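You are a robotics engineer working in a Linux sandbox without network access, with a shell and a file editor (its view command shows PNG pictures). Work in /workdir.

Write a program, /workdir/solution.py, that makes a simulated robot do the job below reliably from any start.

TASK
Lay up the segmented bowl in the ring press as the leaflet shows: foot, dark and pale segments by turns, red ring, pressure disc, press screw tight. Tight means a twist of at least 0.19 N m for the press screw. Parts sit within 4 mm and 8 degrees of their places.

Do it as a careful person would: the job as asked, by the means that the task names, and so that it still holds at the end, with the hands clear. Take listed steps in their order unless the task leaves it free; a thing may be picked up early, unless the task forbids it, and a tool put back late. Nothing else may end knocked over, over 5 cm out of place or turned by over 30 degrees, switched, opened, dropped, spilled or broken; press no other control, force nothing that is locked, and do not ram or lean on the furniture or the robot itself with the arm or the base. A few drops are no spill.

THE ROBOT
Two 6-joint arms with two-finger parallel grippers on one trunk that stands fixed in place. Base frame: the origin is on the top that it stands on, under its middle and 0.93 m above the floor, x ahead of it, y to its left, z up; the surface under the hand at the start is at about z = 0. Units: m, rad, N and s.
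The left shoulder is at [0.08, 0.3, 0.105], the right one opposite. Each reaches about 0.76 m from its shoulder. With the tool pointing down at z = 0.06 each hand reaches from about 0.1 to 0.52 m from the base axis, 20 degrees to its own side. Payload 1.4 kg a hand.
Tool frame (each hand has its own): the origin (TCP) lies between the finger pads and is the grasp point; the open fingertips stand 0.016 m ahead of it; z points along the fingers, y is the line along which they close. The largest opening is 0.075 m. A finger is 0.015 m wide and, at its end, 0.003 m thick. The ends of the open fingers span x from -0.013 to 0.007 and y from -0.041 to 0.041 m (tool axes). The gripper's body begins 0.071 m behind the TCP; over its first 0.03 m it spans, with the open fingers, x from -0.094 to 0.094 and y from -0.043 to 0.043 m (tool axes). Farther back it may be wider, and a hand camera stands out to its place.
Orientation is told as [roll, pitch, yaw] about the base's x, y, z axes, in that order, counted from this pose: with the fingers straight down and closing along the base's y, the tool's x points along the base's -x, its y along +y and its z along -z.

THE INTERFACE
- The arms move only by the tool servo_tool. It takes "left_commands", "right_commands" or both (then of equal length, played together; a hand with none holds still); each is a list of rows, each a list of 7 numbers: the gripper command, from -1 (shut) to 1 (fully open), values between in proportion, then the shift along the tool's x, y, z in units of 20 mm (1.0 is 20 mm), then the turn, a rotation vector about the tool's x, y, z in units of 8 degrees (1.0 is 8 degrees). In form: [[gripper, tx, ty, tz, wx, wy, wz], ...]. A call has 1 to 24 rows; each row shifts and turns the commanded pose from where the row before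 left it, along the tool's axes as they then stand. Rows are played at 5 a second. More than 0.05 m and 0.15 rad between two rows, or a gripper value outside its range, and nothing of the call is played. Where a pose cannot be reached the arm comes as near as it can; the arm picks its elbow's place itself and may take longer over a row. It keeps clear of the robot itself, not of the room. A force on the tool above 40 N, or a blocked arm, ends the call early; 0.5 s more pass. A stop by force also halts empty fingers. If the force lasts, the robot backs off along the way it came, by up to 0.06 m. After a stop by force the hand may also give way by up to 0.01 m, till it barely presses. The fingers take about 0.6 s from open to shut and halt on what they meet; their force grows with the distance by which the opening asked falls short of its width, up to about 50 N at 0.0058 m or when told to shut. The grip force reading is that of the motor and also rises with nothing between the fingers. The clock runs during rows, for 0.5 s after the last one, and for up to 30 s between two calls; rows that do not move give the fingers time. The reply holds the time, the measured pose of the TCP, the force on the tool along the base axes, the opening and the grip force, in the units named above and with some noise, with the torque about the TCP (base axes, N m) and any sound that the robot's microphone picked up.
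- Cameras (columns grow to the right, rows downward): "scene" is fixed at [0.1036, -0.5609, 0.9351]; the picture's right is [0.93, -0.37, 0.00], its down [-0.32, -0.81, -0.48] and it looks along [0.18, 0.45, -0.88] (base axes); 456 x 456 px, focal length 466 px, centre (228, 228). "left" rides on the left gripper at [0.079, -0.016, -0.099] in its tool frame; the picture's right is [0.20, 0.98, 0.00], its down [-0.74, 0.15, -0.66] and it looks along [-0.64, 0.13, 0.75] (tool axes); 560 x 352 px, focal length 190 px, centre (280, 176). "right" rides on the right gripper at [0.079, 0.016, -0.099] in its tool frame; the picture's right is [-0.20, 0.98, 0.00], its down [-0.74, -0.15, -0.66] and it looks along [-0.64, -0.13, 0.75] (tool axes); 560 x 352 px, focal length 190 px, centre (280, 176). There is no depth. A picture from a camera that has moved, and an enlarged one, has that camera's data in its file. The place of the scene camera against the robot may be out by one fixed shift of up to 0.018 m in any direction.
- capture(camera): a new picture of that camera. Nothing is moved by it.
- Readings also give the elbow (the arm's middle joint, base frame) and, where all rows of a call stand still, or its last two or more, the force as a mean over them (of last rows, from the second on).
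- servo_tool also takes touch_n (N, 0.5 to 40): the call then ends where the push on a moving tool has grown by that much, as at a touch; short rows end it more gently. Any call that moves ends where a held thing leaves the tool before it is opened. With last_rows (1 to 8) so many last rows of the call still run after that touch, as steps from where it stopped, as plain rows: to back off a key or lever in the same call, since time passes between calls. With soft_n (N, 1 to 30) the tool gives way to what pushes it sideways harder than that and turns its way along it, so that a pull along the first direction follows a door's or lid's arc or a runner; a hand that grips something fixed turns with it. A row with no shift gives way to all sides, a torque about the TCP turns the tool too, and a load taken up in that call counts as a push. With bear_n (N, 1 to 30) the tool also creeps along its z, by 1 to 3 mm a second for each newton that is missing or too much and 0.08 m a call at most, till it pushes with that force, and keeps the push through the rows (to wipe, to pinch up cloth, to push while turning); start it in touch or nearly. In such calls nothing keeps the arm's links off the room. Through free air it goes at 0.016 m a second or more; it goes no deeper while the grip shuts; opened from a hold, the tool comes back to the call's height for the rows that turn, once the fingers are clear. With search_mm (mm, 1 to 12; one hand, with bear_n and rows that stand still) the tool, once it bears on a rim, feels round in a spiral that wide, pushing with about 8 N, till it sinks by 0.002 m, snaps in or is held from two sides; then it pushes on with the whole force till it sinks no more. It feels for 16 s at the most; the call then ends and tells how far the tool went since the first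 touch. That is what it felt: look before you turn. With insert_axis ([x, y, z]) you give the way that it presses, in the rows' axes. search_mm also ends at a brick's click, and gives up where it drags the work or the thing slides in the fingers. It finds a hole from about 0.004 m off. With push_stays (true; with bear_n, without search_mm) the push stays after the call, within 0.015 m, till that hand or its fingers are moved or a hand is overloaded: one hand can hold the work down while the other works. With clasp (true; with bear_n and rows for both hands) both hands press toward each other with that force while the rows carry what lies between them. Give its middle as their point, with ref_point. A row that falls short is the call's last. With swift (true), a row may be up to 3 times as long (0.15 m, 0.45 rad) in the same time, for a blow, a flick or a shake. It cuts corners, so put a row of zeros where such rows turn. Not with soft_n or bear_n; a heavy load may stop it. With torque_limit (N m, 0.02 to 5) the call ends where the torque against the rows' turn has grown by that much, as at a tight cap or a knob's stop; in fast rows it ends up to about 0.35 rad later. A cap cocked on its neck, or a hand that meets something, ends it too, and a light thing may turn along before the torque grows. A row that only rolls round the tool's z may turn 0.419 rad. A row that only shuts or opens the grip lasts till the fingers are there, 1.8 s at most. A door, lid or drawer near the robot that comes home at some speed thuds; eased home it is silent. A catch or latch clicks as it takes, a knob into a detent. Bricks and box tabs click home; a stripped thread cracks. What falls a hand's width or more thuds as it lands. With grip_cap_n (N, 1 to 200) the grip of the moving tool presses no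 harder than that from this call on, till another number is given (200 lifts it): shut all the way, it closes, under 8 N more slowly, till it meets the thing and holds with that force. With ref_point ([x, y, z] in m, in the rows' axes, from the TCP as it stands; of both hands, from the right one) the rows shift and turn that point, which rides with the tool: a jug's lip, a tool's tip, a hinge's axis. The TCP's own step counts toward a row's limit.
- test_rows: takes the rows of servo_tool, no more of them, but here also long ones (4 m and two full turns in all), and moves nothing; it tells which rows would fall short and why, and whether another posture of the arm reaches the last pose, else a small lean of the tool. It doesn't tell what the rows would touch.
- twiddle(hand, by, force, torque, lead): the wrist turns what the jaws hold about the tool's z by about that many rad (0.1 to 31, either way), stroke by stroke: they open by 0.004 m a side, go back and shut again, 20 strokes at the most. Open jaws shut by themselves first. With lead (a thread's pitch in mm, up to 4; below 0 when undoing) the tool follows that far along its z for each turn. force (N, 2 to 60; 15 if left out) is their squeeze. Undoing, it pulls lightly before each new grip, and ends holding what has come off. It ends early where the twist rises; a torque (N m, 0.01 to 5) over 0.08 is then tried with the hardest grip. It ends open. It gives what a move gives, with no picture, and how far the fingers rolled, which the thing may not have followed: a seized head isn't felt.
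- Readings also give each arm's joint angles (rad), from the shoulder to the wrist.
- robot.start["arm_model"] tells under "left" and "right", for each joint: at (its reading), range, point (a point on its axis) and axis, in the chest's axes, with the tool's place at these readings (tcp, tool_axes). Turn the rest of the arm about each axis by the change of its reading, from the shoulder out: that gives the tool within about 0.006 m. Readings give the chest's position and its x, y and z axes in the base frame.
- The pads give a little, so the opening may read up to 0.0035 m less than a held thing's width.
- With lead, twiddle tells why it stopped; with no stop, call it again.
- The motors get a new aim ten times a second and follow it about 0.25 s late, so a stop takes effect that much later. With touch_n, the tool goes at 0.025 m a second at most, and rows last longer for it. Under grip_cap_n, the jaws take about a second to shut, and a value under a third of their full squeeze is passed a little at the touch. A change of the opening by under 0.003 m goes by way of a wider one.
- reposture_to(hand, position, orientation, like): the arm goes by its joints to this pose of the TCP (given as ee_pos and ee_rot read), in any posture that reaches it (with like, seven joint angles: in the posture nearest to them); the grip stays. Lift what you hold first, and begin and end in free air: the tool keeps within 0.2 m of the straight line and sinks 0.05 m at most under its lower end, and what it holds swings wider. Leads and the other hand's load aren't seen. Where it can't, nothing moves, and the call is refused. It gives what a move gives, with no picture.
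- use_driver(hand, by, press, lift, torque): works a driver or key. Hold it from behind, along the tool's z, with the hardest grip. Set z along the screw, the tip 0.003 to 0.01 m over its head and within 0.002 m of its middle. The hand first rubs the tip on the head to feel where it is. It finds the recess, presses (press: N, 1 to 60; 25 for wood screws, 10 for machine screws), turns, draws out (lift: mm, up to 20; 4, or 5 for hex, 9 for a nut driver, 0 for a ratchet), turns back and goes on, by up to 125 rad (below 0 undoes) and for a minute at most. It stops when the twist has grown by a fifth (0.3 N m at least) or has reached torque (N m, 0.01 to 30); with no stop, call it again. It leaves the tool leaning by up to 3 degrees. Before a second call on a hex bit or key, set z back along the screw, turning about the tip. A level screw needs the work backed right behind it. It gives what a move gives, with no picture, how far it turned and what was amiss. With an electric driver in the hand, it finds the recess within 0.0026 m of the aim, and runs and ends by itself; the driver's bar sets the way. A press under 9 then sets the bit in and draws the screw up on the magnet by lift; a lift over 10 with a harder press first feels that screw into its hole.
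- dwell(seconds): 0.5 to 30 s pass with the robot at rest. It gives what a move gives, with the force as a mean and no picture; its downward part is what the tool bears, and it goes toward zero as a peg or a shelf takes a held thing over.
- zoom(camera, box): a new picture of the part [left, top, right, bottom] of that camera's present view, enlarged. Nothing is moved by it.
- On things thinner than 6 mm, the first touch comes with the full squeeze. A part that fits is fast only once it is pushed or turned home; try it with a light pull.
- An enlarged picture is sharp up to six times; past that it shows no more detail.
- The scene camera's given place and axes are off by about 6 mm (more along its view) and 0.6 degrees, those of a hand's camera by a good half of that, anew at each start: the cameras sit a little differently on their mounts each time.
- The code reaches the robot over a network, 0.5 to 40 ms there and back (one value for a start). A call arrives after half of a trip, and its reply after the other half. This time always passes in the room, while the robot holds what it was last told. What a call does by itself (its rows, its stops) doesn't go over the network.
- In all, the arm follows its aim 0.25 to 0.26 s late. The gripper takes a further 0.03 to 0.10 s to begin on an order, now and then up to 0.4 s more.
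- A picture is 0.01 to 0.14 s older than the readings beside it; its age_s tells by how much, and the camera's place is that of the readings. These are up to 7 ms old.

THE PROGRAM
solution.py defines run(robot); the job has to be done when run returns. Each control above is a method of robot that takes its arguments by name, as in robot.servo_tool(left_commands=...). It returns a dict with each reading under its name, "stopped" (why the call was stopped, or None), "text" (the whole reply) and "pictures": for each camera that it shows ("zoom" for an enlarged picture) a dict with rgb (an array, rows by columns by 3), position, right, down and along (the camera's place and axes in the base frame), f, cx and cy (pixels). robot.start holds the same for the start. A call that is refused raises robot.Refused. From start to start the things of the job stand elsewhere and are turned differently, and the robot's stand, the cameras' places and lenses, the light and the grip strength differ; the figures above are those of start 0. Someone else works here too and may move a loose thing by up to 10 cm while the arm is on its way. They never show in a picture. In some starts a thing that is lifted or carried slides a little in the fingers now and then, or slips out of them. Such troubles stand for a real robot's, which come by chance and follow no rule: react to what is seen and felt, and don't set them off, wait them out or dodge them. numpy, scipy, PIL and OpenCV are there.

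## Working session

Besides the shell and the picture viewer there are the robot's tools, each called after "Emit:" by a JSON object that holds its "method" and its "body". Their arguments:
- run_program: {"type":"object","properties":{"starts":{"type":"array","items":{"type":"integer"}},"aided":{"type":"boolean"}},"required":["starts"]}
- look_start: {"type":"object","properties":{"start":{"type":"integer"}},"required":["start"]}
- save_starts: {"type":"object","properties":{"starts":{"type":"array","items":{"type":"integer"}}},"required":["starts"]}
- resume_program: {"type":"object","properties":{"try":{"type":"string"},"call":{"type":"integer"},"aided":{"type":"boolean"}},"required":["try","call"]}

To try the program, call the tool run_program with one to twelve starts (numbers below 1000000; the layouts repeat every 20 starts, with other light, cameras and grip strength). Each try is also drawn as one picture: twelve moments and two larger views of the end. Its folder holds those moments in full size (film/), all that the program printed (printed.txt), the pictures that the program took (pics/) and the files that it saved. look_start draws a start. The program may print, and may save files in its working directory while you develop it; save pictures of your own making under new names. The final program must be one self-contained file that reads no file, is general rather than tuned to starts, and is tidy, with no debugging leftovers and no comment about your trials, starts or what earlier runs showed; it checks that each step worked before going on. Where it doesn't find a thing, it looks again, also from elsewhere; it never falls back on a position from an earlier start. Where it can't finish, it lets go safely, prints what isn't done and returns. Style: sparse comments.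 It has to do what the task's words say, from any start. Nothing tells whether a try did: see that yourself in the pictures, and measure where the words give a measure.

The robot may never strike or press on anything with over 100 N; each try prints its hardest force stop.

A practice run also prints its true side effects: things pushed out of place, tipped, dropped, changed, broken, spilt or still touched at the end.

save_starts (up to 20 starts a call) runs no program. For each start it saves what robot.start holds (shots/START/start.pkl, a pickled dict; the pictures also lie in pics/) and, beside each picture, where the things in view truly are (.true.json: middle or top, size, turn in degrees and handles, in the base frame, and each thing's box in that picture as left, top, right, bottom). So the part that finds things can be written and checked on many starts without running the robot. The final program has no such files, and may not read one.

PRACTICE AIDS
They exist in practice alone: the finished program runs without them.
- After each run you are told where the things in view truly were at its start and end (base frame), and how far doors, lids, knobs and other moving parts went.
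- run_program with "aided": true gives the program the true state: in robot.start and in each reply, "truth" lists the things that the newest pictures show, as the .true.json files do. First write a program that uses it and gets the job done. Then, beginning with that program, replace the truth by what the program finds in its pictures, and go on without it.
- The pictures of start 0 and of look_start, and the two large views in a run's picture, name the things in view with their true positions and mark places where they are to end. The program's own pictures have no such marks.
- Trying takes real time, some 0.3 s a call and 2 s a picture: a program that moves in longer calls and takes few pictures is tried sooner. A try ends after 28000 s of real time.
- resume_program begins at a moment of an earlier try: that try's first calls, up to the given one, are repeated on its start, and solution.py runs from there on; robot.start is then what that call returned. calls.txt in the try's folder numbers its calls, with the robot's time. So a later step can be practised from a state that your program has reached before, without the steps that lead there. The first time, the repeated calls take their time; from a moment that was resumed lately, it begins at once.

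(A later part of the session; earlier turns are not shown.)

View /workdir/v/m0.png

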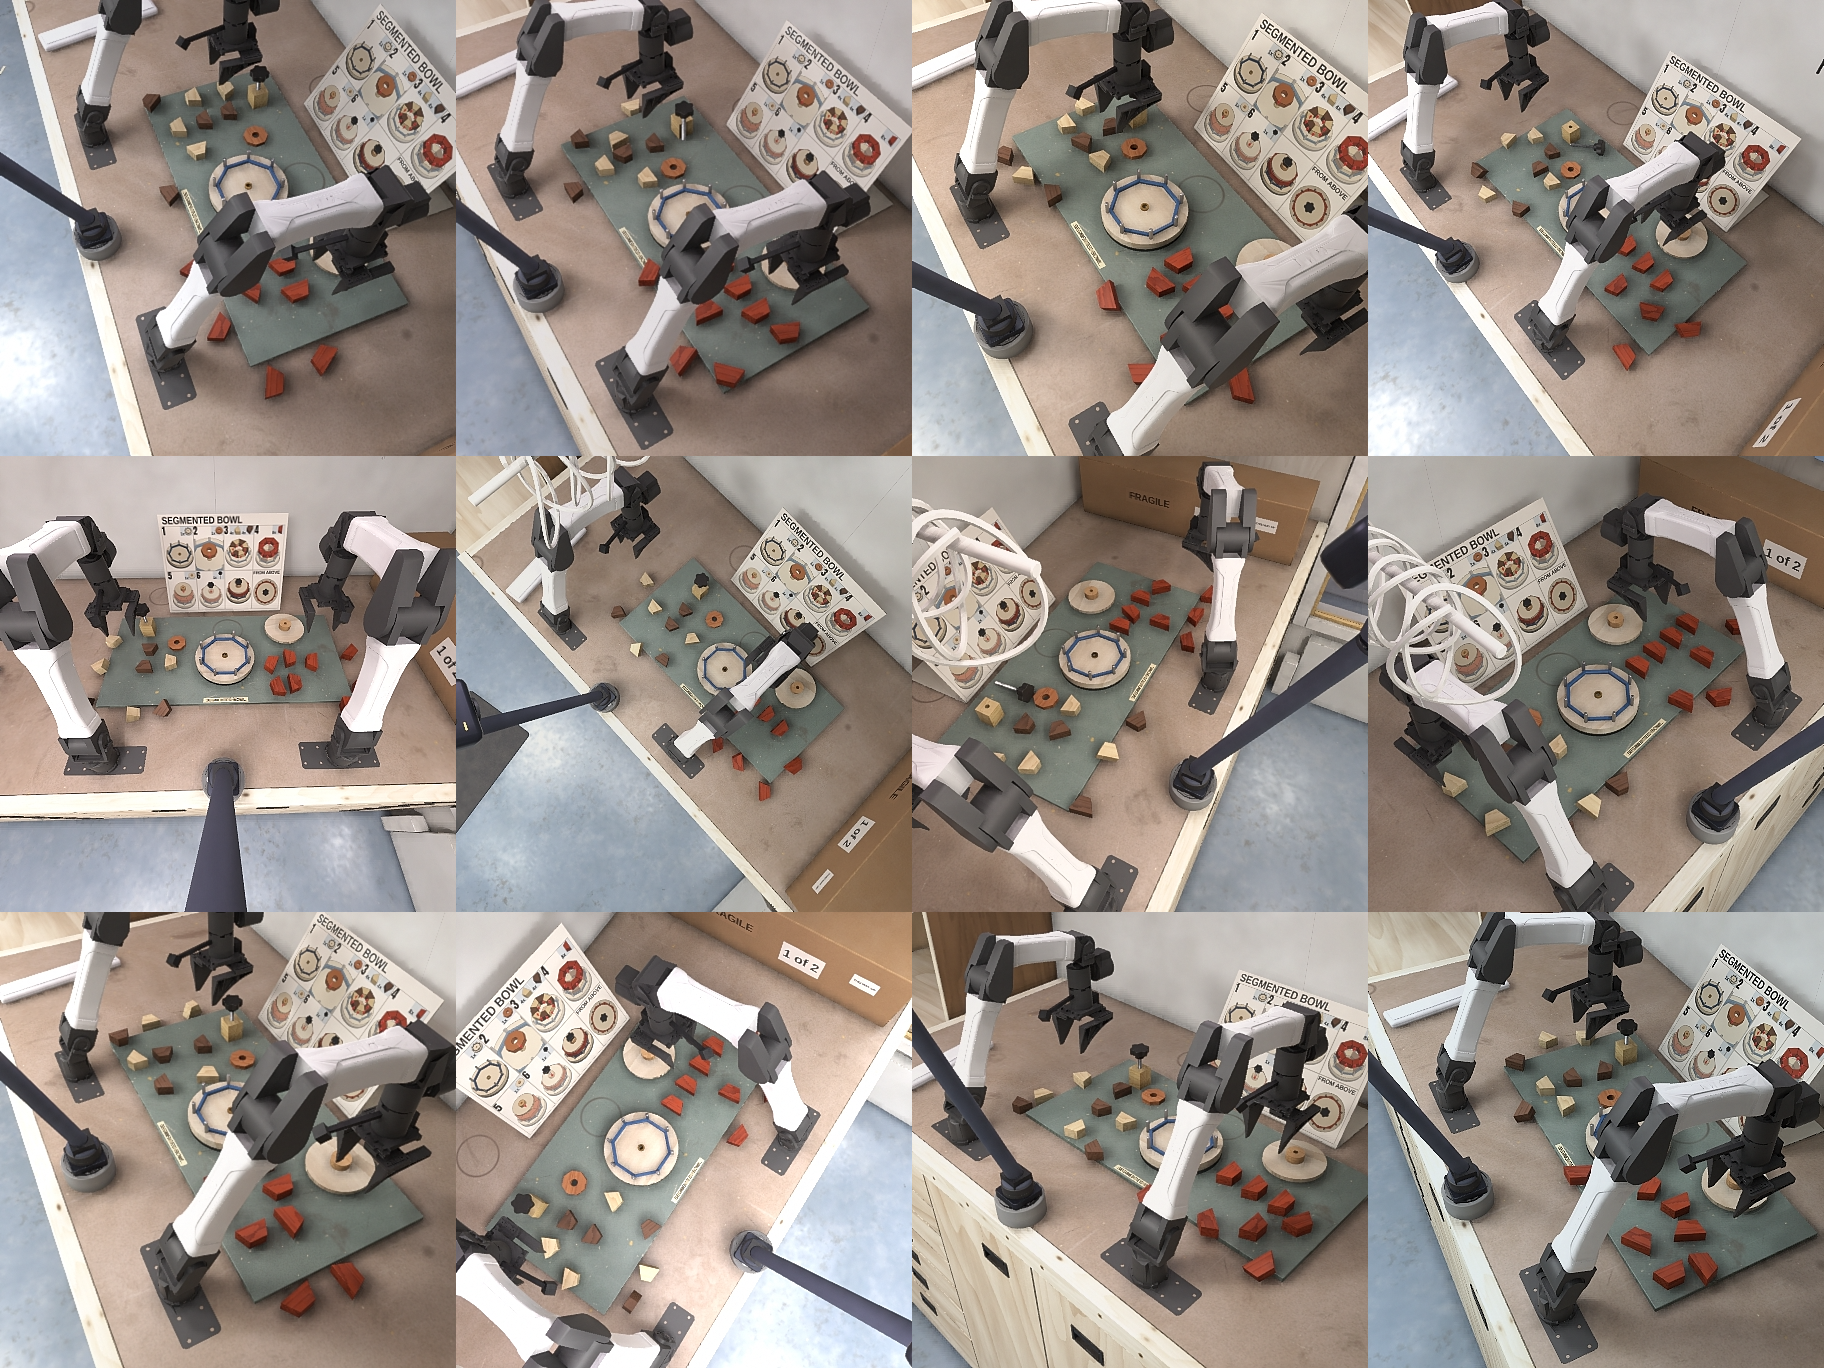

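View /workdir/v/m1.png

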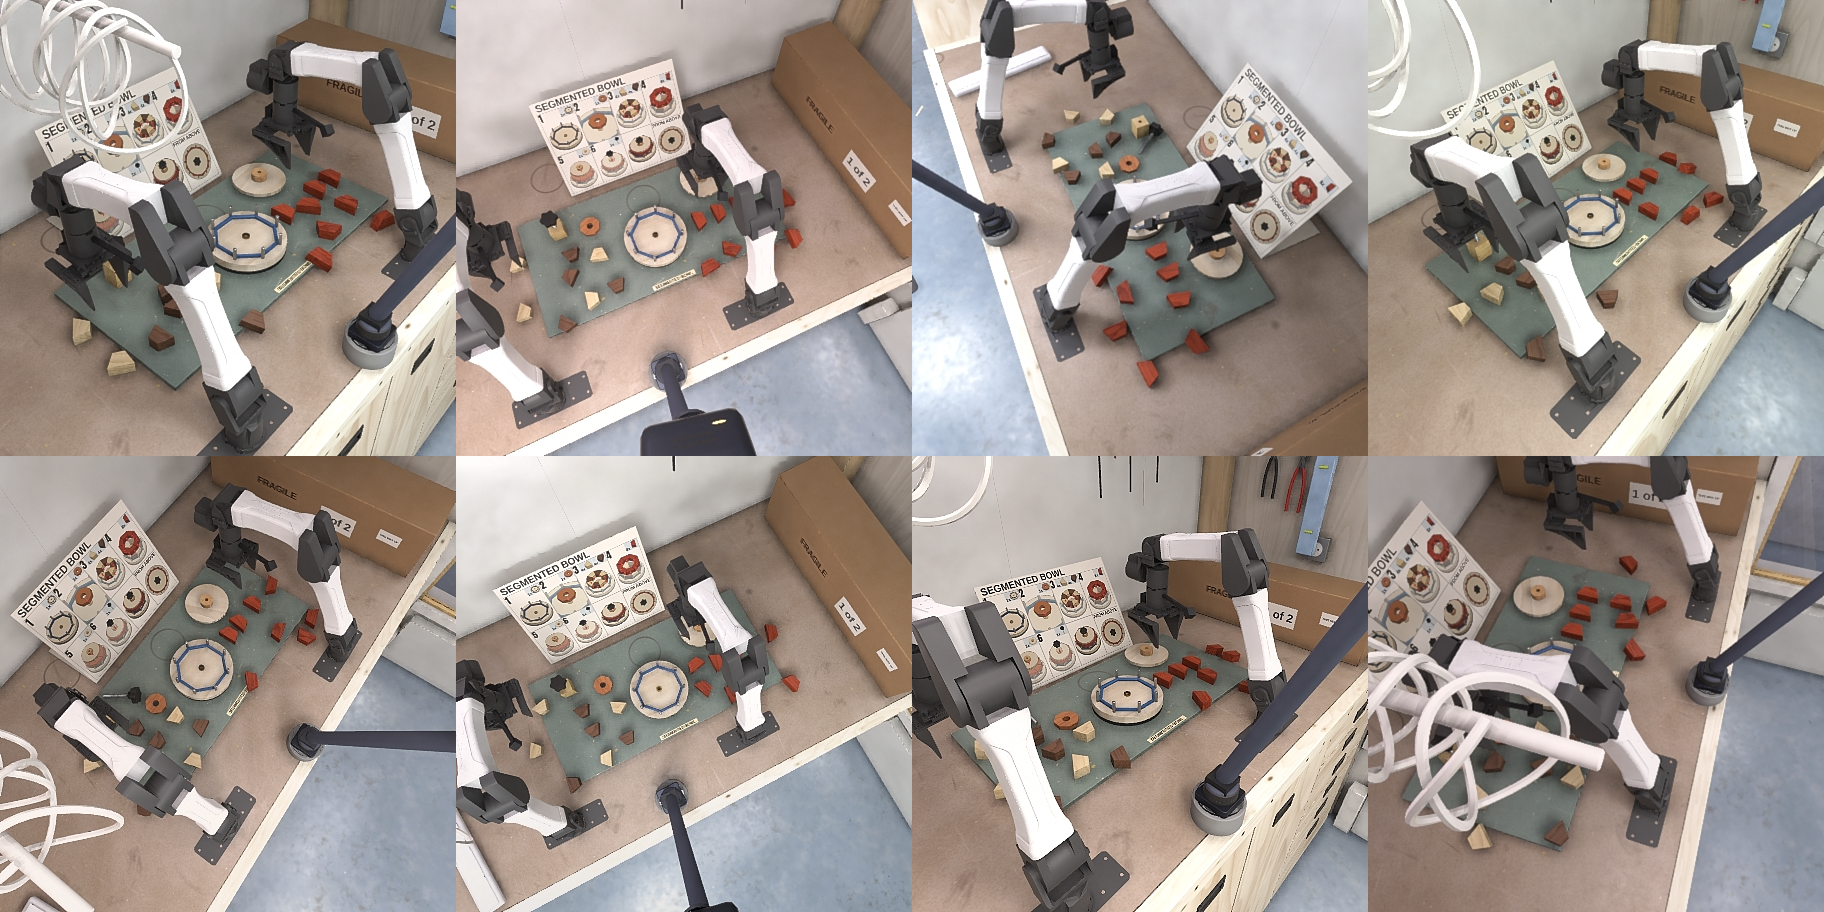

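```bash
cd /workdir; python3 -c "
import json,glob
for i in range(20):
    print('---',i)
    seen=[]
    for c in ['scene','left','right']:
        for t in json.load(open(f'shots/{i}/pics/000_{c}.true.json'))['things']:
            k=(t['name'],tuple(t.get('centre',[])))
            if k in seen: continue
            seen.append(k)
            t.pop('box',None)
            if 'segment' in t['name'] and t['tilt']==0 and t['size'][2]==0.025: continue
            print(t)
    print(len(seen))
"
```

```text
--- 0
{'name': 'eight-sided bowl foot', 'centre': [0.443, 0.14, 0.018], 'size': [0.057, 0.057, 0.012], 'yaw': 93.0, 'tilt': 0, 'foot_top_z': [0.012, 0.024]}
16
--- 1
{'name': 'eight-sided bowl foot', 'centre': [0.41, 0.147, 0.018], 'size': [0.057, 0.057, 0.012], 'yaw': -90.0, 'tilt': 0, 'foot_top_z': [0.012, 0.024]}
{'name': 'red bowl segment', 'centre': [0.176, -0.288, 0.017], 'size': [0.061, 0.032, 0.025], 'yaw': -159.0, 'tilt': 13, 'foot_top_z': [-0.003, 0.037]}
16
--- 2
{'name': 'eight-sided bowl foot', 'centre': [0.44, 0.267, 0.018], 'size': [0.057, 0.057, 0.012], 'yaw': 72.0, 'tilt': 0, 'foot_top_z': [0.012, 0.024]}
{'name': 'red bowl segment', 'centre': [0.195, -0.043, 0.019], 'size': [0.061, 0.032, 0.025], 'yaw': -107.0, 'tilt': 23, 'foot_top_z': [-0.002, 0.04]}
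{'name': 'red bowl segment', 'centre': [0.178, -0.206, 0.017], 'size': [0.061, 0.032, 0.025], 'yaw': -36.0, 'tilt': 14, 'foot_top_z': [-0.003, 0.037]}
16
--- 3
{'name': 'eight-sided bowl foot', 'centre': [0.41, 0.047, 0.018], 'size': [0.057, 0.057, 0.012], 'yaw': -90.0, 'tilt': 0, 'foot_top_z': [0.012, 0.024]}
{'name': 'walnut bowl segment', 'centre': [0.199, 0.22, 0.02], 'size': [0.051, 0.033, 0.025], 'yaw': -82.0, 'tilt': 41, 'foot_top_z': [-0.001, 0.042]}
{'name': 'red bowl segment', 'centre': [0.32, -0.505, 0.019], 'size': [0.061, 0.032, 0.025], 'yaw': -31.0, 'tilt': 18, 'foot_top_z': [-0.002, 0.04]}
16
--- 4
{'name': 'eight-sided bowl foot', 'centre': [0.436, 0.15, 0.018], 'size': [0.057, 0.057, 0.012], 'yaw': 94.0, 'tilt': 0, 'foot_top_z': [0.012, 0.024]}
{'name': 'walnut bowl segment', 'centre': [0.191, 0.165, 0.018], 'size': [0.051, 0.033, 0.025], 'yaw': -42.0, 'tilt': 25, 'foot_top_z': [-0.006, 0.042]}
{'name': 'maple bowl segment', 'centre': [0.179, 0.249, 0.017], 'size': [0.051, 0.033, 0.025], 'yaw': -77.0, 'tilt': 90, 'foot_top_z': [-0.013, 0.047]}
{'name': 'walnut bowl segment', 'centre': [0.216, 0.392, 0.017], 'size': [0.051, 0.033, 0.025], 'yaw': -2.0, 'tilt': 90, 'foot_top_z': [0.0, 0.033]}
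{'name': 'maple bowl segment', 'centre': [0.34, 0.379, 0.021], 'size': [0.051, 0.033, 0.025], 'yaw': -68.0, 'tilt': 18, 'foot_top_z': [0.0, 0.042]}
{'name': 'red bowl segment', 'centre': [0.183, -0.353, 0.016], 'size': [0.061, 0.032, 0.025], 'yaw': -5.0, 'tilt': 90, 'foot_top_z': [0.0, 0.032]}
16
--- 5
{'name': 'eight-sided bowl foot', 'centre': [0.462, -0.057, 0.018], 'size': [0.057, 0.057, 0.012], 'yaw': 158.0, 'tilt': 0, 'foot_top_z': [0.012, 0.024]}
{'name': 'maple bowl segment', 'centre': [0.194, 0.053, 0.019], 'size': [0.051, 0.033, 0.025], 'yaw': -150.0, 'tilt': 27, 'foot_top_z': [-0.006, 0.043]}
{'name': 'walnut bowl segment', 'centre': [0.237, 0.194, 0.017], 'size': [0.051, 0.033, 0.025], 'yaw': 141.0, 'tilt': 16, 'foot_top_z': [-0.004, 0.037]}
{'name': 'red bowl segment', 'centre': [0.179, -0.461, 0.017], 'size': [0.061, 0.032, 0.025], 'yaw': -127.0, 'tilt': 13, 'foot_top_z': [-0.003, 0.037]}
16
--- 6
{'name': 'eight-sided bowl foot', 'centre': [0.41, -0.053, 0.018], 'size': [0.057, 0.057, 0.012], 'yaw': -90.0, 'tilt': 0, 'foot_top_z': [0.012, 0.024]}
{'name': 'maple bowl segment', 'centre': [0.201, 0.01, 0.022], 'size': [0.051, 0.033, 0.025], 'yaw': 24.0, 'tilt': 22, 'foot_top_z': [0.0, 0.045]}
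16
--- 7
{'name': 'eight-sided bowl foot', 'centre': [0.437, 0.084, 0.018], 'size': [0.057, 0.057, 0.012], 'yaw': -162.0, 'tilt': 0, 'foot_top_z': [0.012, 0.024]}
{'name': 'maple bowl segment', 'centre': [0.194, 0.143, 0.02], 'size': [0.051, 0.033, 0.025], 'yaw': 10.0, 'tilt': 18, 'foot_top_z': [0.0, 0.04]}
16
--- 8
{'name': 'eight-sided bowl foot', 'centre': [0.423, 0.151, 0.018], 'size': [0.057, 0.057, 0.012], 'yaw': 139.0, 'tilt': 0, 'foot_top_z': [0.012, 0.024]}
{'name': 'maple bowl segment', 'centre': [0.402, 0.395, 0.017], 'size': [0.051, 0.033, 0.025], 'yaw': 14.0, 'tilt': 90, 'foot_top_z': [0.0, 0.033]}
{'name': 'pressure disc', 'centre': [0.443, -0.22, 0.029], 'size': [0.136, 0.136, 0.034], 'yaw': -90.0, 'tilt': 0, 'foot_top_z': [0.012, 0.046]}
16
--- 9
{'name': 'eight-sided bowl foot', 'centre': [0.452, 0.102, 0.018], 'size': [0.057, 0.057, 0.012], 'yaw': -65.0, 'tilt': 0, 'foot_top_z': [0.012, 0.024]}
{'name': 'maple bowl segment', 'centre': [0.18, 0.179, 0.017], 'size': [0.051, 0.033, 0.025], 'yaw': -161.0, 'tilt': 16, 'foot_top_z': [-0.004, 0.037]}
{'name': 'walnut bowl segment', 'centre': [0.172, 0.256, 0.017], 'size': [0.051, 0.033, 0.025], 'yaw': 89.0, 'tilt': 90, 'foot_top_z': [0.0, 0.033]}
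16
--- 10
{'name': 'eight-sided bowl foot', 'centre': [0.469, 0.077, 0.018], 'size': [0.057, 0.057, 0.012], 'yaw': 93.0, 'tilt': 0, 'foot_top_z': [0.012, 0.024]}
{'name': 'red bowl segment', 'centre': [0.194, -0.171, 0.02], 'size': [0.061, 0.032, 0.025], 'yaw': 171.0, 'tilt': 16, 'foot_top_z': [0.0, 0.041]}
{'name': 'red bowl segment', 'centre': [0.198, -0.447, 0.02], 'size': [0.061, 0.032, 0.025], 'yaw': -27.0, 'tilt': 25, 'foot_top_z': [-0.005, 0.046]}
16
--- 11
{'name': 'eight-sided bowl foot', 'centre': [0.389, 0.128, 0.018], 'size': [0.057, 0.057, 0.012], 'yaw': -100.0, 'tilt': 0, 'foot_top_z': [0.012, 0.024]}
{'name': 'walnut bowl segment', 'centre': [0.195, 0.175, 0.02], 'size': [0.051, 0.033, 0.025], 'yaw': 41.0, 'tilt': 17, 'foot_top_z': [0.0, 0.041]}
16
--- 12
{'name': 'eight-sided bowl foot', 'centre': [0.421, 0.083, 0.018], 'size': [0.057, 0.057, 0.012], 'yaw': -87.0, 'tilt': 0, 'foot_top_z': [0.012, 0.024]}
{'name': 'walnut bowl segment', 'centre': [0.201, 0.105, 0.022], 'size': [0.051, 0.033, 0.025], 'yaw': 29.0, 'tilt': 21, 'foot_top_z': [0.0, 0.044]}
{'name': 'red bowl segment', 'centre': [0.204, -0.131, 0.023], 'size': [0.061, 0.032, 0.025], 'yaw': 17.0, 'tilt': 21, 'foot_top_z': [0.0, 0.047]}
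{'name': 'red bowl segment', 'centre': [0.174, -0.346, 0.016], 'size': [0.061, 0.032, 0.025], 'yaw': 73.0, 'tilt': 90, 'foot_top_z': [0.0, 0.032]}
16
--- 13
{'name': 'eight-sided bowl foot', 'centre': [0.475, 0.059, 0.018], 'size': [0.057, 0.057, 0.012], 'yaw': -61.0, 'tilt': 0, 'foot_top_z': [0.012, 0.024]}
{'name': 'red bowl segment', 'centre': [0.196, -0.49, 0.02], 'size': [0.061, 0.032, 0.025], 'yaw': 3.0, 'tilt': 22, 'foot_top_z': [-0.005, 0.044]}
16
--- 14
{'name': 'eight-sided bowl foot', 'centre': [0.41, 0.047, 0.018], 'size': [0.057, 0.057, 0.012], 'yaw': -90.0, 'tilt': 0, 'foot_top_z': [0.012, 0.024]}
{'name': 'red bowl segment', 'centre': [0.199, -0.243, 0.021], 'size': [0.061, 0.032, 0.025], 'yaw': -155.0, 'tilt': 26, 'foot_top_z': [-0.006, 0.047]}
16
--- 15
{'name': 'eight-sided bowl foot', 'centre': [0.41, 0.147, 0.018], 'size': [0.057, 0.057, 0.012], 'yaw': -90.0, 'tilt': 0, 'foot_top_z': [0.012, 0.024]}
{'name': 'walnut bowl segment', 'centre': [0.196, 0.337, 0.021], 'size': [0.051, 0.033, 0.025], 'yaw': 146.0, 'tilt': 18, 'foot_top_z': [0.0, 0.042]}
{'name': 'red bowl segment', 'centre': [0.176, -0.222, 0.016], 'size': [0.061, 0.032, 0.025], 'yaw': 83.0, 'tilt': 90, 'foot_top_z': [0.0, 0.032]}
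{'name': 'red bowl segment', 'centre': [0.291, -0.391, 0.023], 'size': [0.061, 0.032, 0.025], 'yaw': -102.0, 'tilt': 21, 'foot_top_z': [0.0, 0.046]}
16
--- 16
{'name': 'eight-sided bowl foot', 'centre': [0.41, 0.147, 0.018], 'size': [0.057, 0.057, 0.012], 'yaw': -90.0, 'tilt': 0, 'foot_top_z': [0.012, 0.024]}
{'name': 'walnut bowl segment', 'centre': [0.256, 0.388, 0.017], 'size': [0.051, 0.033, 0.025], 'yaw': -160.0, 'tilt': 19, 'foot_top_z': [-0.004, 0.038]}
{'name': 'maple bowl segment', 'centre': [0.449, 0.379, 0.021], 'size': [0.051, 0.033, 0.025], 'yaw': 56.0, 'tilt': 18, 'foot_top_z': [0.0, 0.042]}
16
--- 17
{'name': 'eight-sided bowl foot', 'centre': [0.407, 0.045, 0.018], 'size': [0.057, 0.057, 0.012], 'yaw': -174.0, 'tilt': 0, 'foot_top_z': [0.012, 0.024]}
{'name': 'red bowl segment', 'centre': [0.141, -0.502, 0.018], 'size': [0.061, 0.032, 0.025], 'yaw': 20.0, 'tilt': 16, 'foot_top_z': [-0.004, 0.039]}
16
--- 18
{'name': 'eight-sided bowl foot', 'centre': [0.41, 0.047, 0.018], 'size': [0.057, 0.057, 0.012], 'yaw': -90.0, 'tilt': 0, 'foot_top_z': [0.012, 0.024]}
{'name': 'red bowl segment', 'centre': [0.301, -0.506, 0.02], 'size': [0.061, 0.032, 0.025], 'yaw': -100.0, 'tilt': 14, 'foot_top_z': [0.0, 0.04]}
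16
--- 19
{'name': 'eight-sided bowl foot', 'centre': [0.42, 0.261, 0.018], 'size': [0.057, 0.057, 0.012], 'yaw': -75.0, 'tilt': 0, 'foot_top_z': [0.012, 0.024]}
{'name': 'maple bowl segment', 'centre': [0.375, 0.492, 0.017], 'size': [0.051, 0.033, 0.025], 'yaw': 138.0, 'tilt': 17, 'foot_top_z': [-0.004, 0.038]}
{'name': 'red bowl segment', 'centre': [0.197, -0.039, 0.021], 'size': [0.061, 0.032, 0.025], 'yaw': 143.0, 'tilt': 16, 'foot_top_z': [0.0, 0.043]}
16
```

```bash
cd /workdir; cat > solution.py <<'E'
import numpy as np
def run(robot):
    def proj(p,P):
        d=np.array(P)-p['position']; z=d@p['along']
        return p['cx']+p['f']*(d@p['right'])/z, p['cy']+p['f']*(d@p['down'])/z
    p=robot.start['pictures']['scene']
    for box in ([1156-912,1235-1235+10,456,200],):
        pass
    u,v=proj(p,[0.66,0.0,0.1])
    print(u,v)
    for du in (-45,45):
      for dv in (-45,45):
        r=robot.zoom(camera='scene',box=[int(max(0,u+du-55)),int(max(0,v+dv-55)),int(min(456,u+du+55)),int(min(456,v+dv+55))])
        print(r['text'], {k:(x if k!='rgb' else x.shape) for k,x in r['pictures']['zoom'].items()})
    u,v=proj(p,[0.35,0.0,0.03])
    r=robot.zoom(camera='scene',box=[int(u-60),int(v-60),int(u+60),int(v+60)])
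    r=robot.zoom(camera='left',box=[140,100,300,280])
    print(r['text'], {k:(x if k!='rgb' else x.shape) for k,x in r['pictures']['zoom'].items()})
    r=robot.zoom(camera='right',box=[0,0,560,352])
    print(r['text'], {k:(x if k!='rgb' else x.shape) for k,x in r['pictures']['zoom'].items()})
    print(robot.start.get('truth'))
    print([a for a in dir(robot) if not a.startswith('_')])
E
```

```text
(no output)
```

Emit:
{"method": "run_program", "body": {"starts": [2], "aided": true}}

```text
start 2: the program ran to its end; ended at 0 s after 7 calls; force stops 0; side effects: none; picture: runs/003_start2/film.png
truly, at the start (base frame, m): eight-sided bowl foot middle [0.44, 0.267, 0.018], turned 72.0 degrees; walnut bowl segment middle [0.216, 0.237, 0.025], turned 75.0 degrees; maple bowl segment middle [0.188, 0.329, 0.013], turned 138.0 degrees; walnut bowl segment middle [0.172, 0.413, 0.013], turned 124.0 degrees; maple bowl segment middle [0.355, 0.27, 0.025], turned 104.0 degrees; walnut bowl segment middle [0.347, 0.344, 0.025], turned 116.0 degrees; maple bowl segment middle [0.335, 0.415, 0.025], turned -90.0 degrees; walnut bowl segment middle [0.428, 0.355, 0.025], turned 165.0 degrees; maple bowl segment middle [0.401, 0.45, 0.025], turned -69.0 degrees; red bowl segment middle [0.195, -0.043, 0.019], turned -107.0 degrees; red bowl segment middle [0.292, -0.071, 0.025], turned -76.0 degrees; red bowl segment middle [0.178, -0.206, 0.017], turned -36.0 degrees; red bowl segment middle [0.358, -0.052, 0.025], turned 0.0 degrees; red bowl segment middle [0.358, -0.117, 0.025], turned 0.0 degrees; red bowl segment middle [0.358, -0.182, 0.025], turned 0.0 degrees; red bowl segment middle [0.31, -0.308, 0.013], turned -115.0 degrees
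truly, at the end (base frame, m): eight-sided bowl foot middle [0.44, 0.267, 0.018], turned 72.0 degrees; walnut bowl segment middle [0.216, 0.237, 0.025], turned 75.0 degrees; maple bowl segment middle [0.188, 0.329, 0.013], turned 138.0 degrees; walnut bowl segment middle [0.172, 0.413, 0.013], turned 124.0 degrees; maple bowl segment middle [0.355, 0.27, 0.025], turned 104.0 degrees; walnut bowl segment middle [0.347, 0.344, 0.025], turned 116.0 degrees; maple bowl segment middle [0.335, 0.415, 0.025], turned -90.0 degrees; walnut bowl segment middle [0.428, 0.355, 0.025], turned 165.0 degrees; maple bowl segment middle [0.401, 0.45, 0.025], turned -69.0 degrees; red bowl segment middle [0.195, -0.043, 0.019], turned -107.0 degrees; red bowl segment middle [0.292, -0.071, 0.025], turned -76.0 degrees; red bowl segment middle [0.178, -0.206, 0.017], turned -36.0 degrees; red bowl segment middle [0.358, -0.052, 0.025], turned 0.0 degrees; red bowl segment middle [0.358, -0.117, 0.025], turned 0.0 degrees; red bowl segment middle [0.358, -0.182, 0.025], turned 0.0 degrees; red bowl segment middle [0.31, -0.308, 0.013], turned -115.0 degrees
f': 189.9, 'cx': 280.0, 'cy': 176.0, 'age_s': 0.027, 'rgb': (352, 560, 3)}
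[{'name': 'eight-sided bowl foot', 'centre': [0.44, 0.267, 0.018], 'size': [0.057, 0.057, 0.012], 'yaw': 72.0, 'tilt': 0, 'foot_top_z': [0.012, 0.024]}, {'name': 'walnut bowl segment', 'centre': [0.216, 0.237, 0.025], 'size': [0.051, 0.033, 0.025], 'yaw': 75.0, 'tilt': 0, 'foot_top_z': [0.012, 0.037]}, {'name': 'maple bowl segment', 'centre': [0.188, 0.329, 0.013], 'size': [0.051, 0.033, 0.025], 'yaw': 138.0, 'tilt': 0, 'foot_top_z': [0.0, 0.025]}, {'name': 'walnut bowl segment', 'centre': [0.172, 0.413, 0.013], 'size': [0.051, 0.033, 0.025], 'yaw': 124.0, 'tilt': 0, 'foot_top_z': [0.0, 0.025]}, {'name': 'maple bowl segment', 'centre': [0.355, 0.27, 0.025], 'size': [0.051, 0.033, 0.025], 'yaw': 104.0, 'tilt': 0, 'foot_top_z': [0.012, 0.037]}, {'name': 'walnut bowl segment', 'centre': [0.347, 0.344, 0.025], 'size': [0.051, 0.033, 0.025], 'yaw': 116.0, 'tilt': 0, 'foot_top_z': [0.012, 0.037]}, {'name': 'maple bowl segment', 'centre': [0.335, 0.415, 0.025], 'size': [0.051, 0.033, 0.025], 'yaw': -90.0, 'tilt': 0, 'foot_top_z': [0.012, 0.037]}, {'name': 'walnut bowl segment', 'centre': [0.428, 0.355, 0.025], 'size': [0.051, 0.033, 0.025], 'yaw': 165.0, 'tilt': 0, 'foot_top_z': [0.012, 0.037]}, {'name': 'maple bowl segment', 'centre': [0.401, 0.45, 0.025], 'size': [0.051, 0.033, 0.025], 'yaw': -69.0, 'tilt': 0, 'foot_top_z': [0.012, 0.037]}, {'name': 'red bowl segment', 'centre': [0.195, -0.043, 0.019], 'size': [0.061, 0.032, 0.025], 'yaw': -107.0, 'tilt': 23, 'foot_top_z': [-0.002, 0.04]}, {'name': 'red bowl segment', 'centre': [0.292, -0.071, 0.025], 'size': [0.061, 0.032, 0.025], 'yaw': -76.0, 'tilt': 0, 'foot_top_z': [0.012, 0.037]}, {'name': 'red bowl segment', 'centre': [0.178, -0.206, 0.017], 'size': [0.061, 0.032, 0.025], 'yaw': -36.0, 'tilt': 14, 'foot_top_z': [-0.003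, 0.037]}, {'name': 'red bowl segment', 'centre': [0.358, -0.052, 0.025], 'size': [0.061, 0.032, 0.025], 'yaw': 0.0, 'tilt': 0, 'foot_top_z': [0.012, 0.037]}, {'name': 'red bowl segment', 'centre': [0.358, -0.117, 0.025], 'size': [0.061, 0.032, 0.025], 'yaw': 0.0, 'tilt': 0, 'foot_top_z': [0.012, 0.037]}, {'name': 'red bowl segment', 'centre': [0.358, -0.182, 0.025], 'size': [0.061, 0.032, 0.025], 'yaw': 0.0, 'tilt': 0, 'foot_top_z': [0.012, 0.037]}, {'name': 'red bowl segment', 'centre': [0.31, -0.308, 0.013], 'size': [0.061, 0.032, 0.025], 'yaw': -115.0, 'tilt': 0, 'foot_top_z': [0.0, 0.025]}]
['Refused', 'start']
```

```bash
cd /workdir; ls -R runs/003_start2; cut -c1-400 runs/003_start2/printed.txt; cat runs/003_start2/calls.txt
```

```text
runs/003_start2:
calls.txt
film
film.png
pics
printed.txt
solution.py

runs/003_start2/film:
00_0s.png
01_0s.png
02_0s.png
03_0s.png
04_0s.png
05_0s.png
06_0s.png
07_0s.png
08_0s.png
09_0s.png
10_0s.png
11_0s.png

runs/003_start2/pics:
000_left.json
000_left.png
000_right.json
000_right.png
000_scene.json
000_scene.png
001_zoom.json
001_zoom.png
002_zoom.json
002_zoom.png
003_zoom.json
003_zoom.png
004_zoom.json
004_zoom.png
005_zoom.json
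005_zoom.png
006_zoom.json
006_zoom.png
007_zoom.json
007_zoom.png
375.89185253800093 159.1747208850793
4.15 times; it has an f, cx and cy of its own {'position': array([ 0.0247, -0.4401,  0.8889]), 'right': array([ 0.852 , -0.5235,  0.    ]), 'down': array([-0.4338, -0.706 , -0.5598]), 'along': array([ 0.293 ,  0.4769, -0.8287]), 'f': 2070.4, 'cx': -194.8, 'cy': 700.6, 'age_s': 0.033, 'rgb': (456, 456, 3)}
4.15 times; it has an f, cx and cy of its own {'position': array([ 0.0247, -0.4401,  0.8889]), 'right': array([ 0.852 , -0.5235,  0.    ]), 'down': array([-0.4338, -0.706 , -0.5598]), 'along': array([ 0.293 ,  0.4769, -0.8287]), 'f': 2070.4, 'cx': -194.8, 'cy': 327.5, 'age_s': 0.053, 'rgb': (456, 456, 3)}
4.15 times; it has an f, cx and cy of its own {'position': array([ 0.0247, -0.4401,  0.8889]), 'right': array([ 0.852 , -0.5235,  0.    ]), 'down': array([-0.4338, -0.706 , -0.5598]), 'along': array([ 0.293 ,  0.4769, -0.8287]), 'f': 2070.4, 'cx': -489.2, 'cy': 700.6, 'age_s': 0.053, 'rgb': (456, 456, 3)}
4.15 times; it has an f, cx and cy of its own {'position': array([ 0.0247, -0.4401,  0.8889]), 'right': array([ 0.852 , -0.5235,  0.    ]), 'down': array([-0.4338, -0.706 , -0.5598]), 'along': array([ 0.293 ,  0.4769, -0.8287]), 'f': 2070.4, 'cx': -489.2, 'cy': 327.5, 'age_s': 0.04, 'rgb': (456, 456, 3)}
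1.96 times; it has an f, cx and cy of its own {'position': array([0.3193, 0.28  , 0.2175]), 'right': array([-0.2015,  0.9795, -0.0015]), 'down': array([0.7478, 0.1548, 0.6456]), 'along': array([ 0.6326,  0.129 , -0.7637]), 'f': 371.3, 'cx': 397.3, 'cy': 148.6, 'age_s': 0.037, 'rgb': (352, 560, 3)}
1.00 times; it has an f, cx and cy of its own {'position': array([ 0.3197, -0.2813,  0.2228]), 'right': array([ 0.2023,  0.9793, -0.0017]), 'down': array([ 0.7534, -0.1546,  0.6391]), 'along': array([ 0.6257, -0.1306, -0.7691]), 'f': 189.9, 'cx': 280.0, 'cy': 176.0, 'age_s': 0.027, 'rgb': (352, 560, 3)}
[{'name': 'eight-sided bowl foot', 'centre': [0.44, 0.267, 0.018], 'size': [0.057, 0.057, 0.012], 'yaw': 72.0, 'tilt': 0, 'foot_top_z': [0.012, 0.024]}, {'name': 'walnut bowl segment', 'centre': [0.216, 0.237, 0.025], 'size': [0.051, 0.033, 0.025], 'yaw': 75.0, 'tilt': 0, 'foot_top_z': [0.012, 0.037]}, {'name': 'maple bowl segment', 'centre': [0.188, 0.329, 0.013], 'size': [0.051, 0.033, 0.025], '
['Refused', 'start']
1 0.0 s zoom
2 0.0 s zoom
3 0.0 s zoom
4 0.1 s zoom
5 0.1 s zoom
6 0.1 s zoom
7 0.1 s zoom
```

View /workdir/runs/003_start2/film.png

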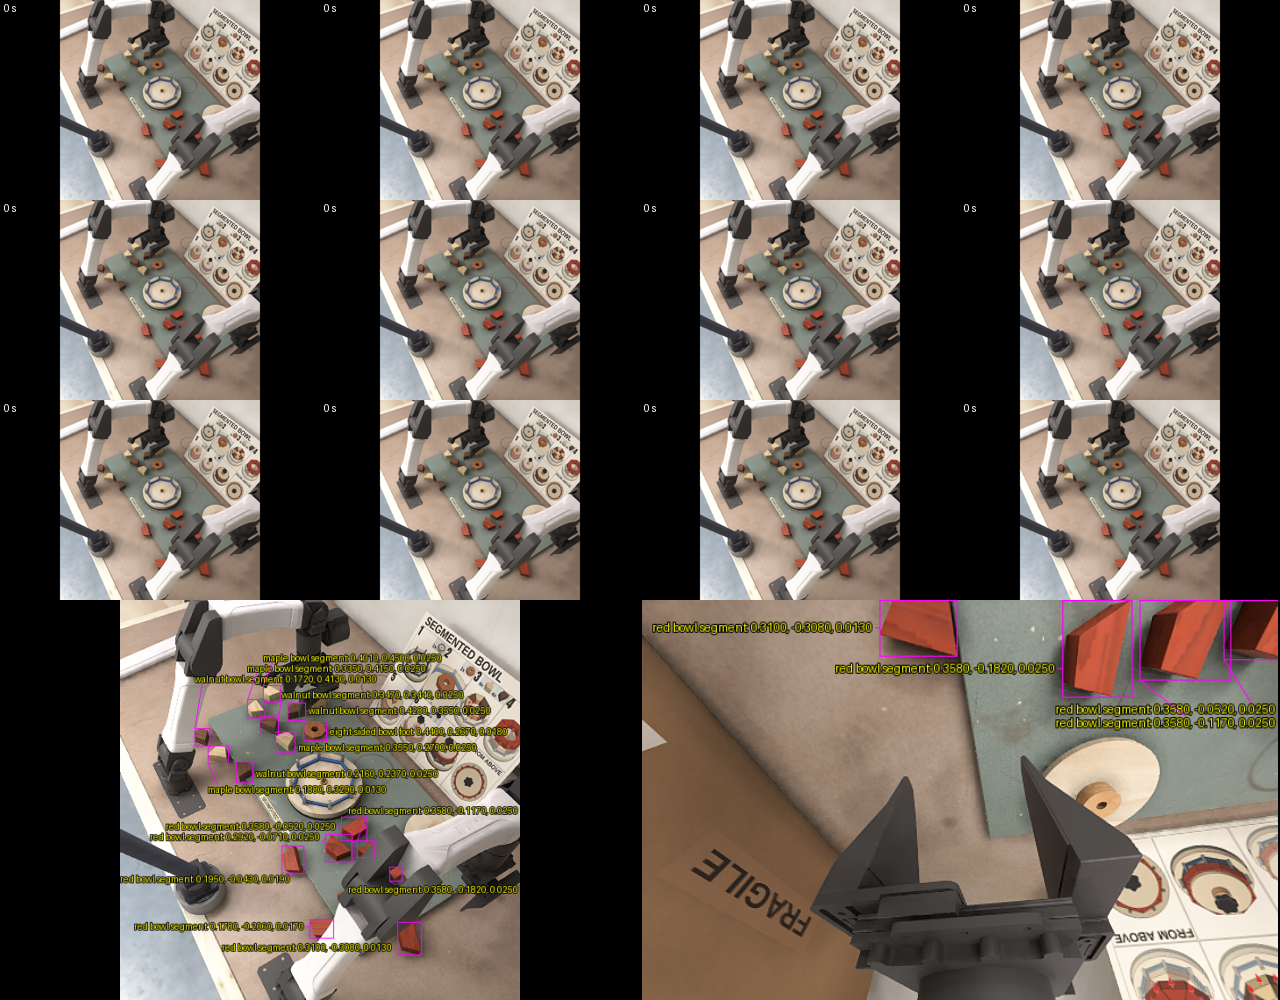

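```bash
cd /workdir; cat > mont.py <<'E'
import sys, numpy as np, cv2
def mont(files,out,cols=3,scale=1.0,label=True):
    ims=[cv2.imread(f) if isinstance(f,str) else f for f in files]
    ims=[cv2.resize(i,None,fx=scale,fy=scale,interpolation=cv2.INTER_CUBIC if scale>1 else cv2.INTER_AREA) for i in ims]
    h=max(i.shape[0] for i in ims); w=max(i.shape[1] for i in ims)
    rows=(len(ims)+cols-1)//cols
    M=np.zeros((rows*h,cols*w,3),np.uint8)
    for k,i in enumerate(ims):
        if label and isinstance(files[k],str): cv2.putText(i,files[k].split('/')[-1][:-4],(3,14),0,0.45,(0,255,255),1)
        M[k//cols*h:k//cols*h+i.shape[0],k%cols*w:k%cols*w+i.shape[1]]=i
    cv2.imwrite(out,M)
if __name__=='__main__':
    mont(sys.argv[4:],sys.argv[1],int(sys.argv[2]),float(sys.argv[3]))
E
python3 mont.py v/a.png 3 1.3 runs/003_start2/pics/00{1,3,5,2,4,6}_zoom.png
```

```text
(no output)
```

View /workdir/v/a.png

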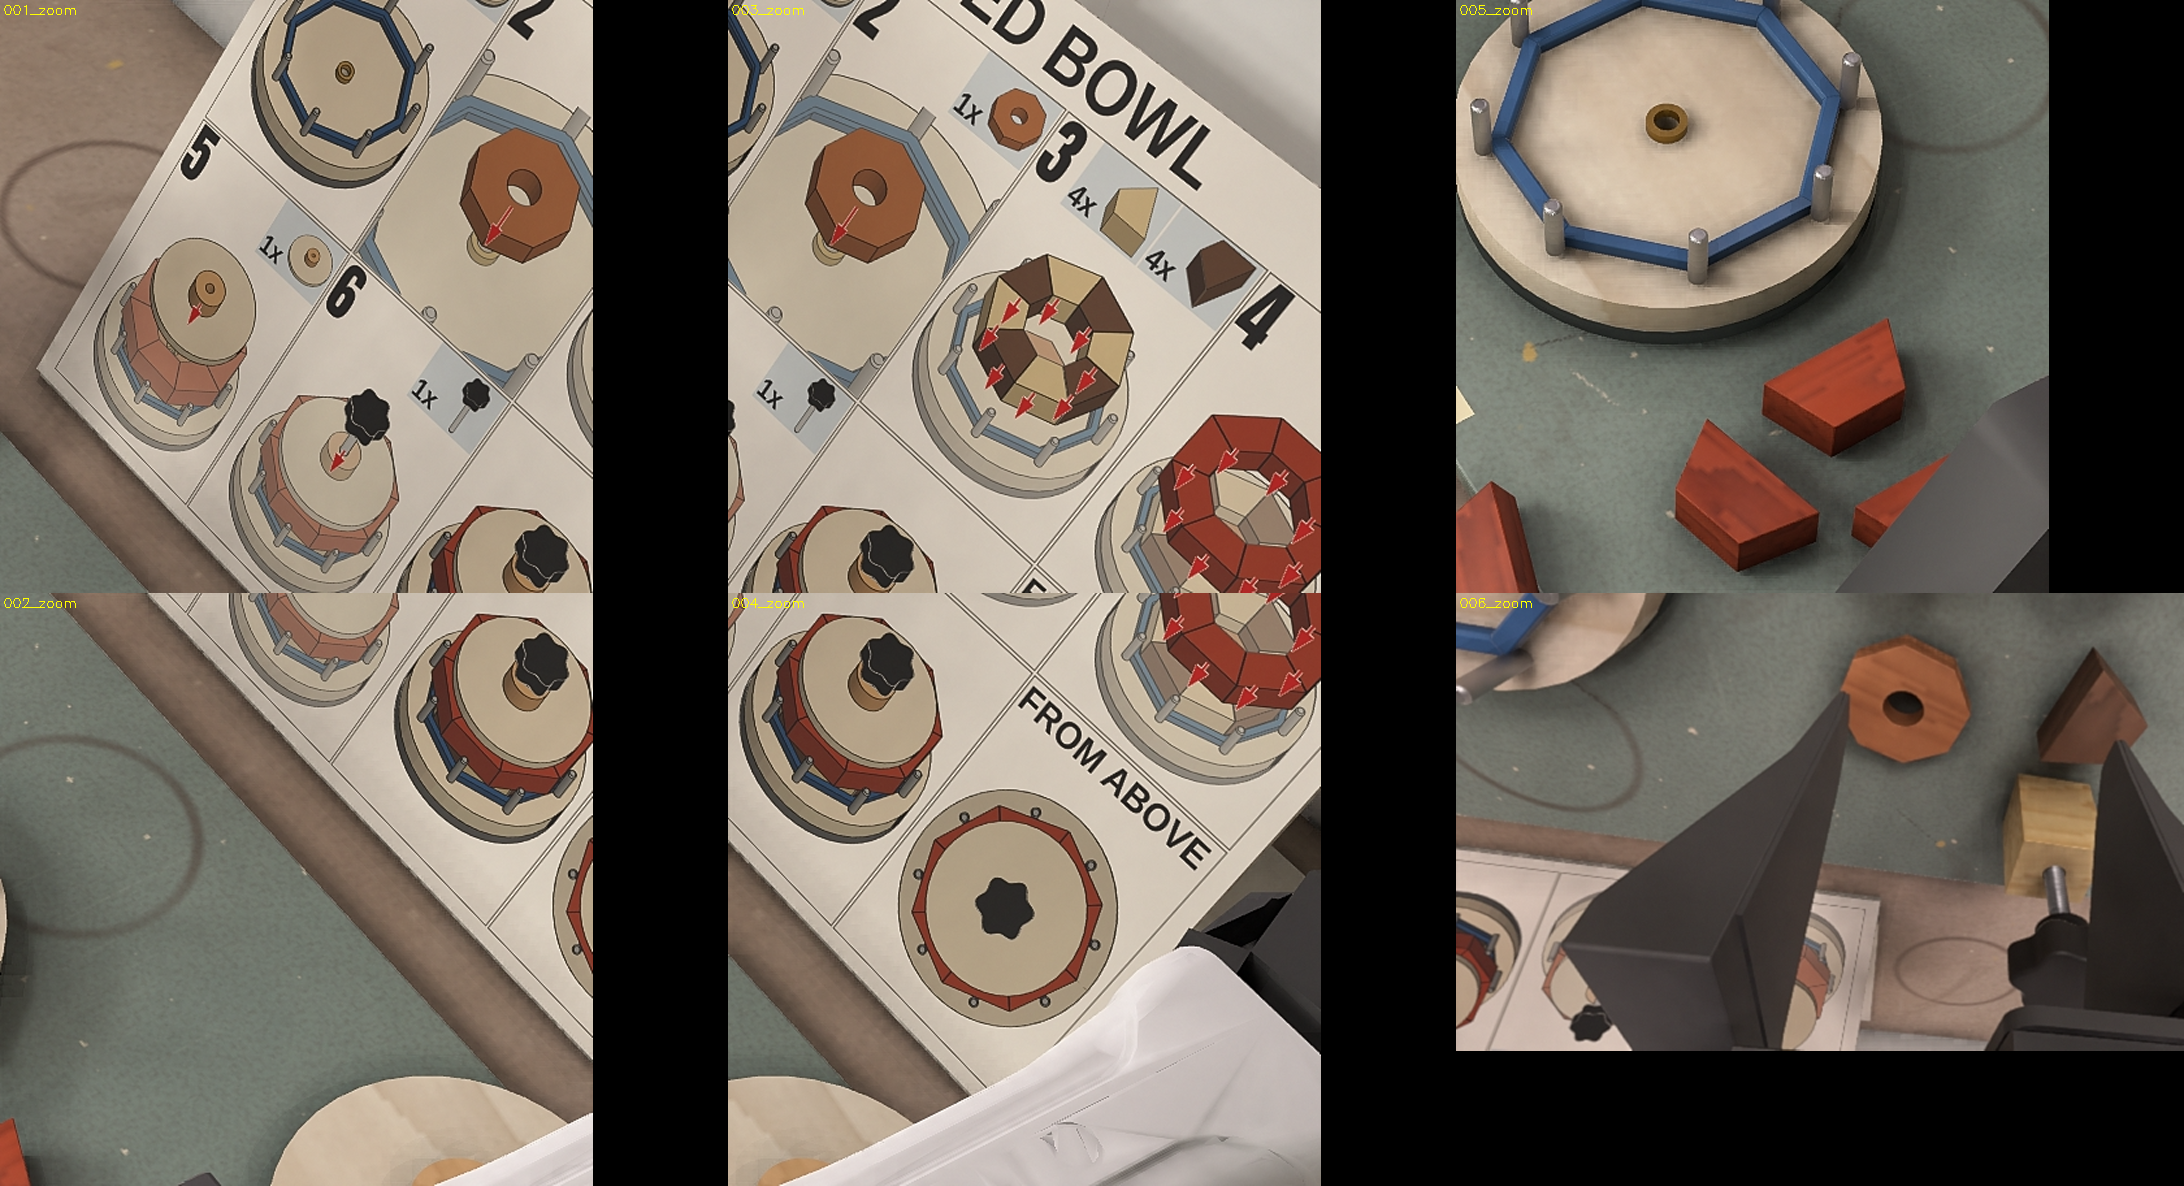

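```bash
cd /workdir; cat > solution.py <<'E'
import numpy as np, cv2
def run(robot):
    M=np.zeros((456*6,456*6,3),np.uint8)
    for i,j in [(3,0),(4,0),(5,0),(3,1),(4,1),(5,1),(3,2),(4,2),(5,2),(4,3),(5,3),(2,2),(2,3),(3,3),(2,1),(1,1)]:
        r=robot.zoom(camera='scene',box=[76*i,76*j,76*i+76,76*j+76])
        M[456*j:456*j+456,456*i:456*i+456]=r['pictures']['zoom']['rgb']
    cv2.imwrite('big.png',M[...,::-1])
E
```

```text
(no output)
```

Emit:
{"method": "run_program", "body": {"starts": [2]}}

```text
start 2: the program ran to its end; ended at 0 s after 16 calls; force stops 0; side effects: none; picture: runs/004_start2/film.png
truly, at the start (base frame, m): eight-sided bowl foot middle [0.44, 0.267, 0.018], turned 72.0 degrees; walnut bowl segment middle [0.216, 0.237, 0.025], turned 75.0 degrees; maple bowl segment middle [0.188, 0.329, 0.013], turned 138.0 degrees; walnut bowl segment middle [0.172, 0.413, 0.013], turned 124.0 degrees; maple bowl segment middle [0.355, 0.27, 0.025], turned 104.0 degrees; walnut bowl segment middle [0.347, 0.344, 0.025], turned 116.0 degrees; maple bowl segment middle [0.335, 0.415, 0.025], turned -90.0 degrees; walnut bowl segment middle [0.428, 0.355, 0.025], turned 165.0 degrees; maple bowl segment middle [0.401, 0.45, 0.025], turned -69.0 degrees; red bowl segment middle [0.195, -0.043, 0.019], turned -107.0 degrees; red bowl segment middle [0.292, -0.071, 0.025], turned -76.0 degrees; red bowl segment middle [0.178, -0.206, 0.017], turned -36.0 degrees; red bowl segment middle [0.358, -0.052, 0.025], turned 0.0 degrees; red bowl segment middle [0.358, -0.117, 0.025], turned 0.0 degrees; red bowl segment middle [0.358, -0.182, 0.025], turned 0.0 degrees; red bowl segment middle [0.31, -0.308, 0.013], turned -115.0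 degrees
truly, at the end (base frame, m): eight-sided bowl foot middle [0.44, 0.267, 0.018], turned 72.0 degrees; walnut bowl segment middle [0.216, 0.237, 0.025], turned 75.0 degrees; maple bowl segment middle [0.188, 0.329, 0.013], turned 138.0 degrees; walnut bowl segment middle [0.172, 0.413, 0.013], turned 124.0 degrees; maple bowl segment middle [0.355, 0.27, 0.025], turned 104.0 degrees; walnut bowl segment middle [0.347, 0.344, 0.025], turned 116.0 degrees; maple bowl segment middle [0.335, 0.415, 0.025], turned -90.0 degrees; walnut bowl segment middle [0.428, 0.355, 0.025], turned 165.0 degrees; maple bowl segment middle [0.401, 0.45, 0.025], turned -69.0 degrees; red bowl segment middle [0.195, -0.043, 0.019], turned -107.0 degrees; red bowl segment middle [0.292, -0.071, 0.025], turned -76.0 degrees; red bowl segment middle [0.178, -0.206, 0.017], turned -36.0 degrees; red bowl segment middle [0.358, -0.052, 0.025], turned 0.0 degrees; red bowl segment middle [0.358, -0.117, 0.025], turned 0.0 degrees; red bowl segment middle [0.358, -0.182, 0.025], turned 0.0 degrees; red bowl segment middle [0.31, -0.308, 0.013], turned -115.0 degrees
```

```bash
cd /workdir; ls runs/004_start2; python3 -c "
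import cv2, numpy as np
M=cv2.imread('runs/004_start2/big.png')
cv2.imwrite('v/a.png',M[0:1900,1400:])
cv2.imwrite('v/b.png',M[500:1700,700:1900])
"
```

```text
big.png
calls.txt
film
film.png
pics
printed.txt
solution.py
```

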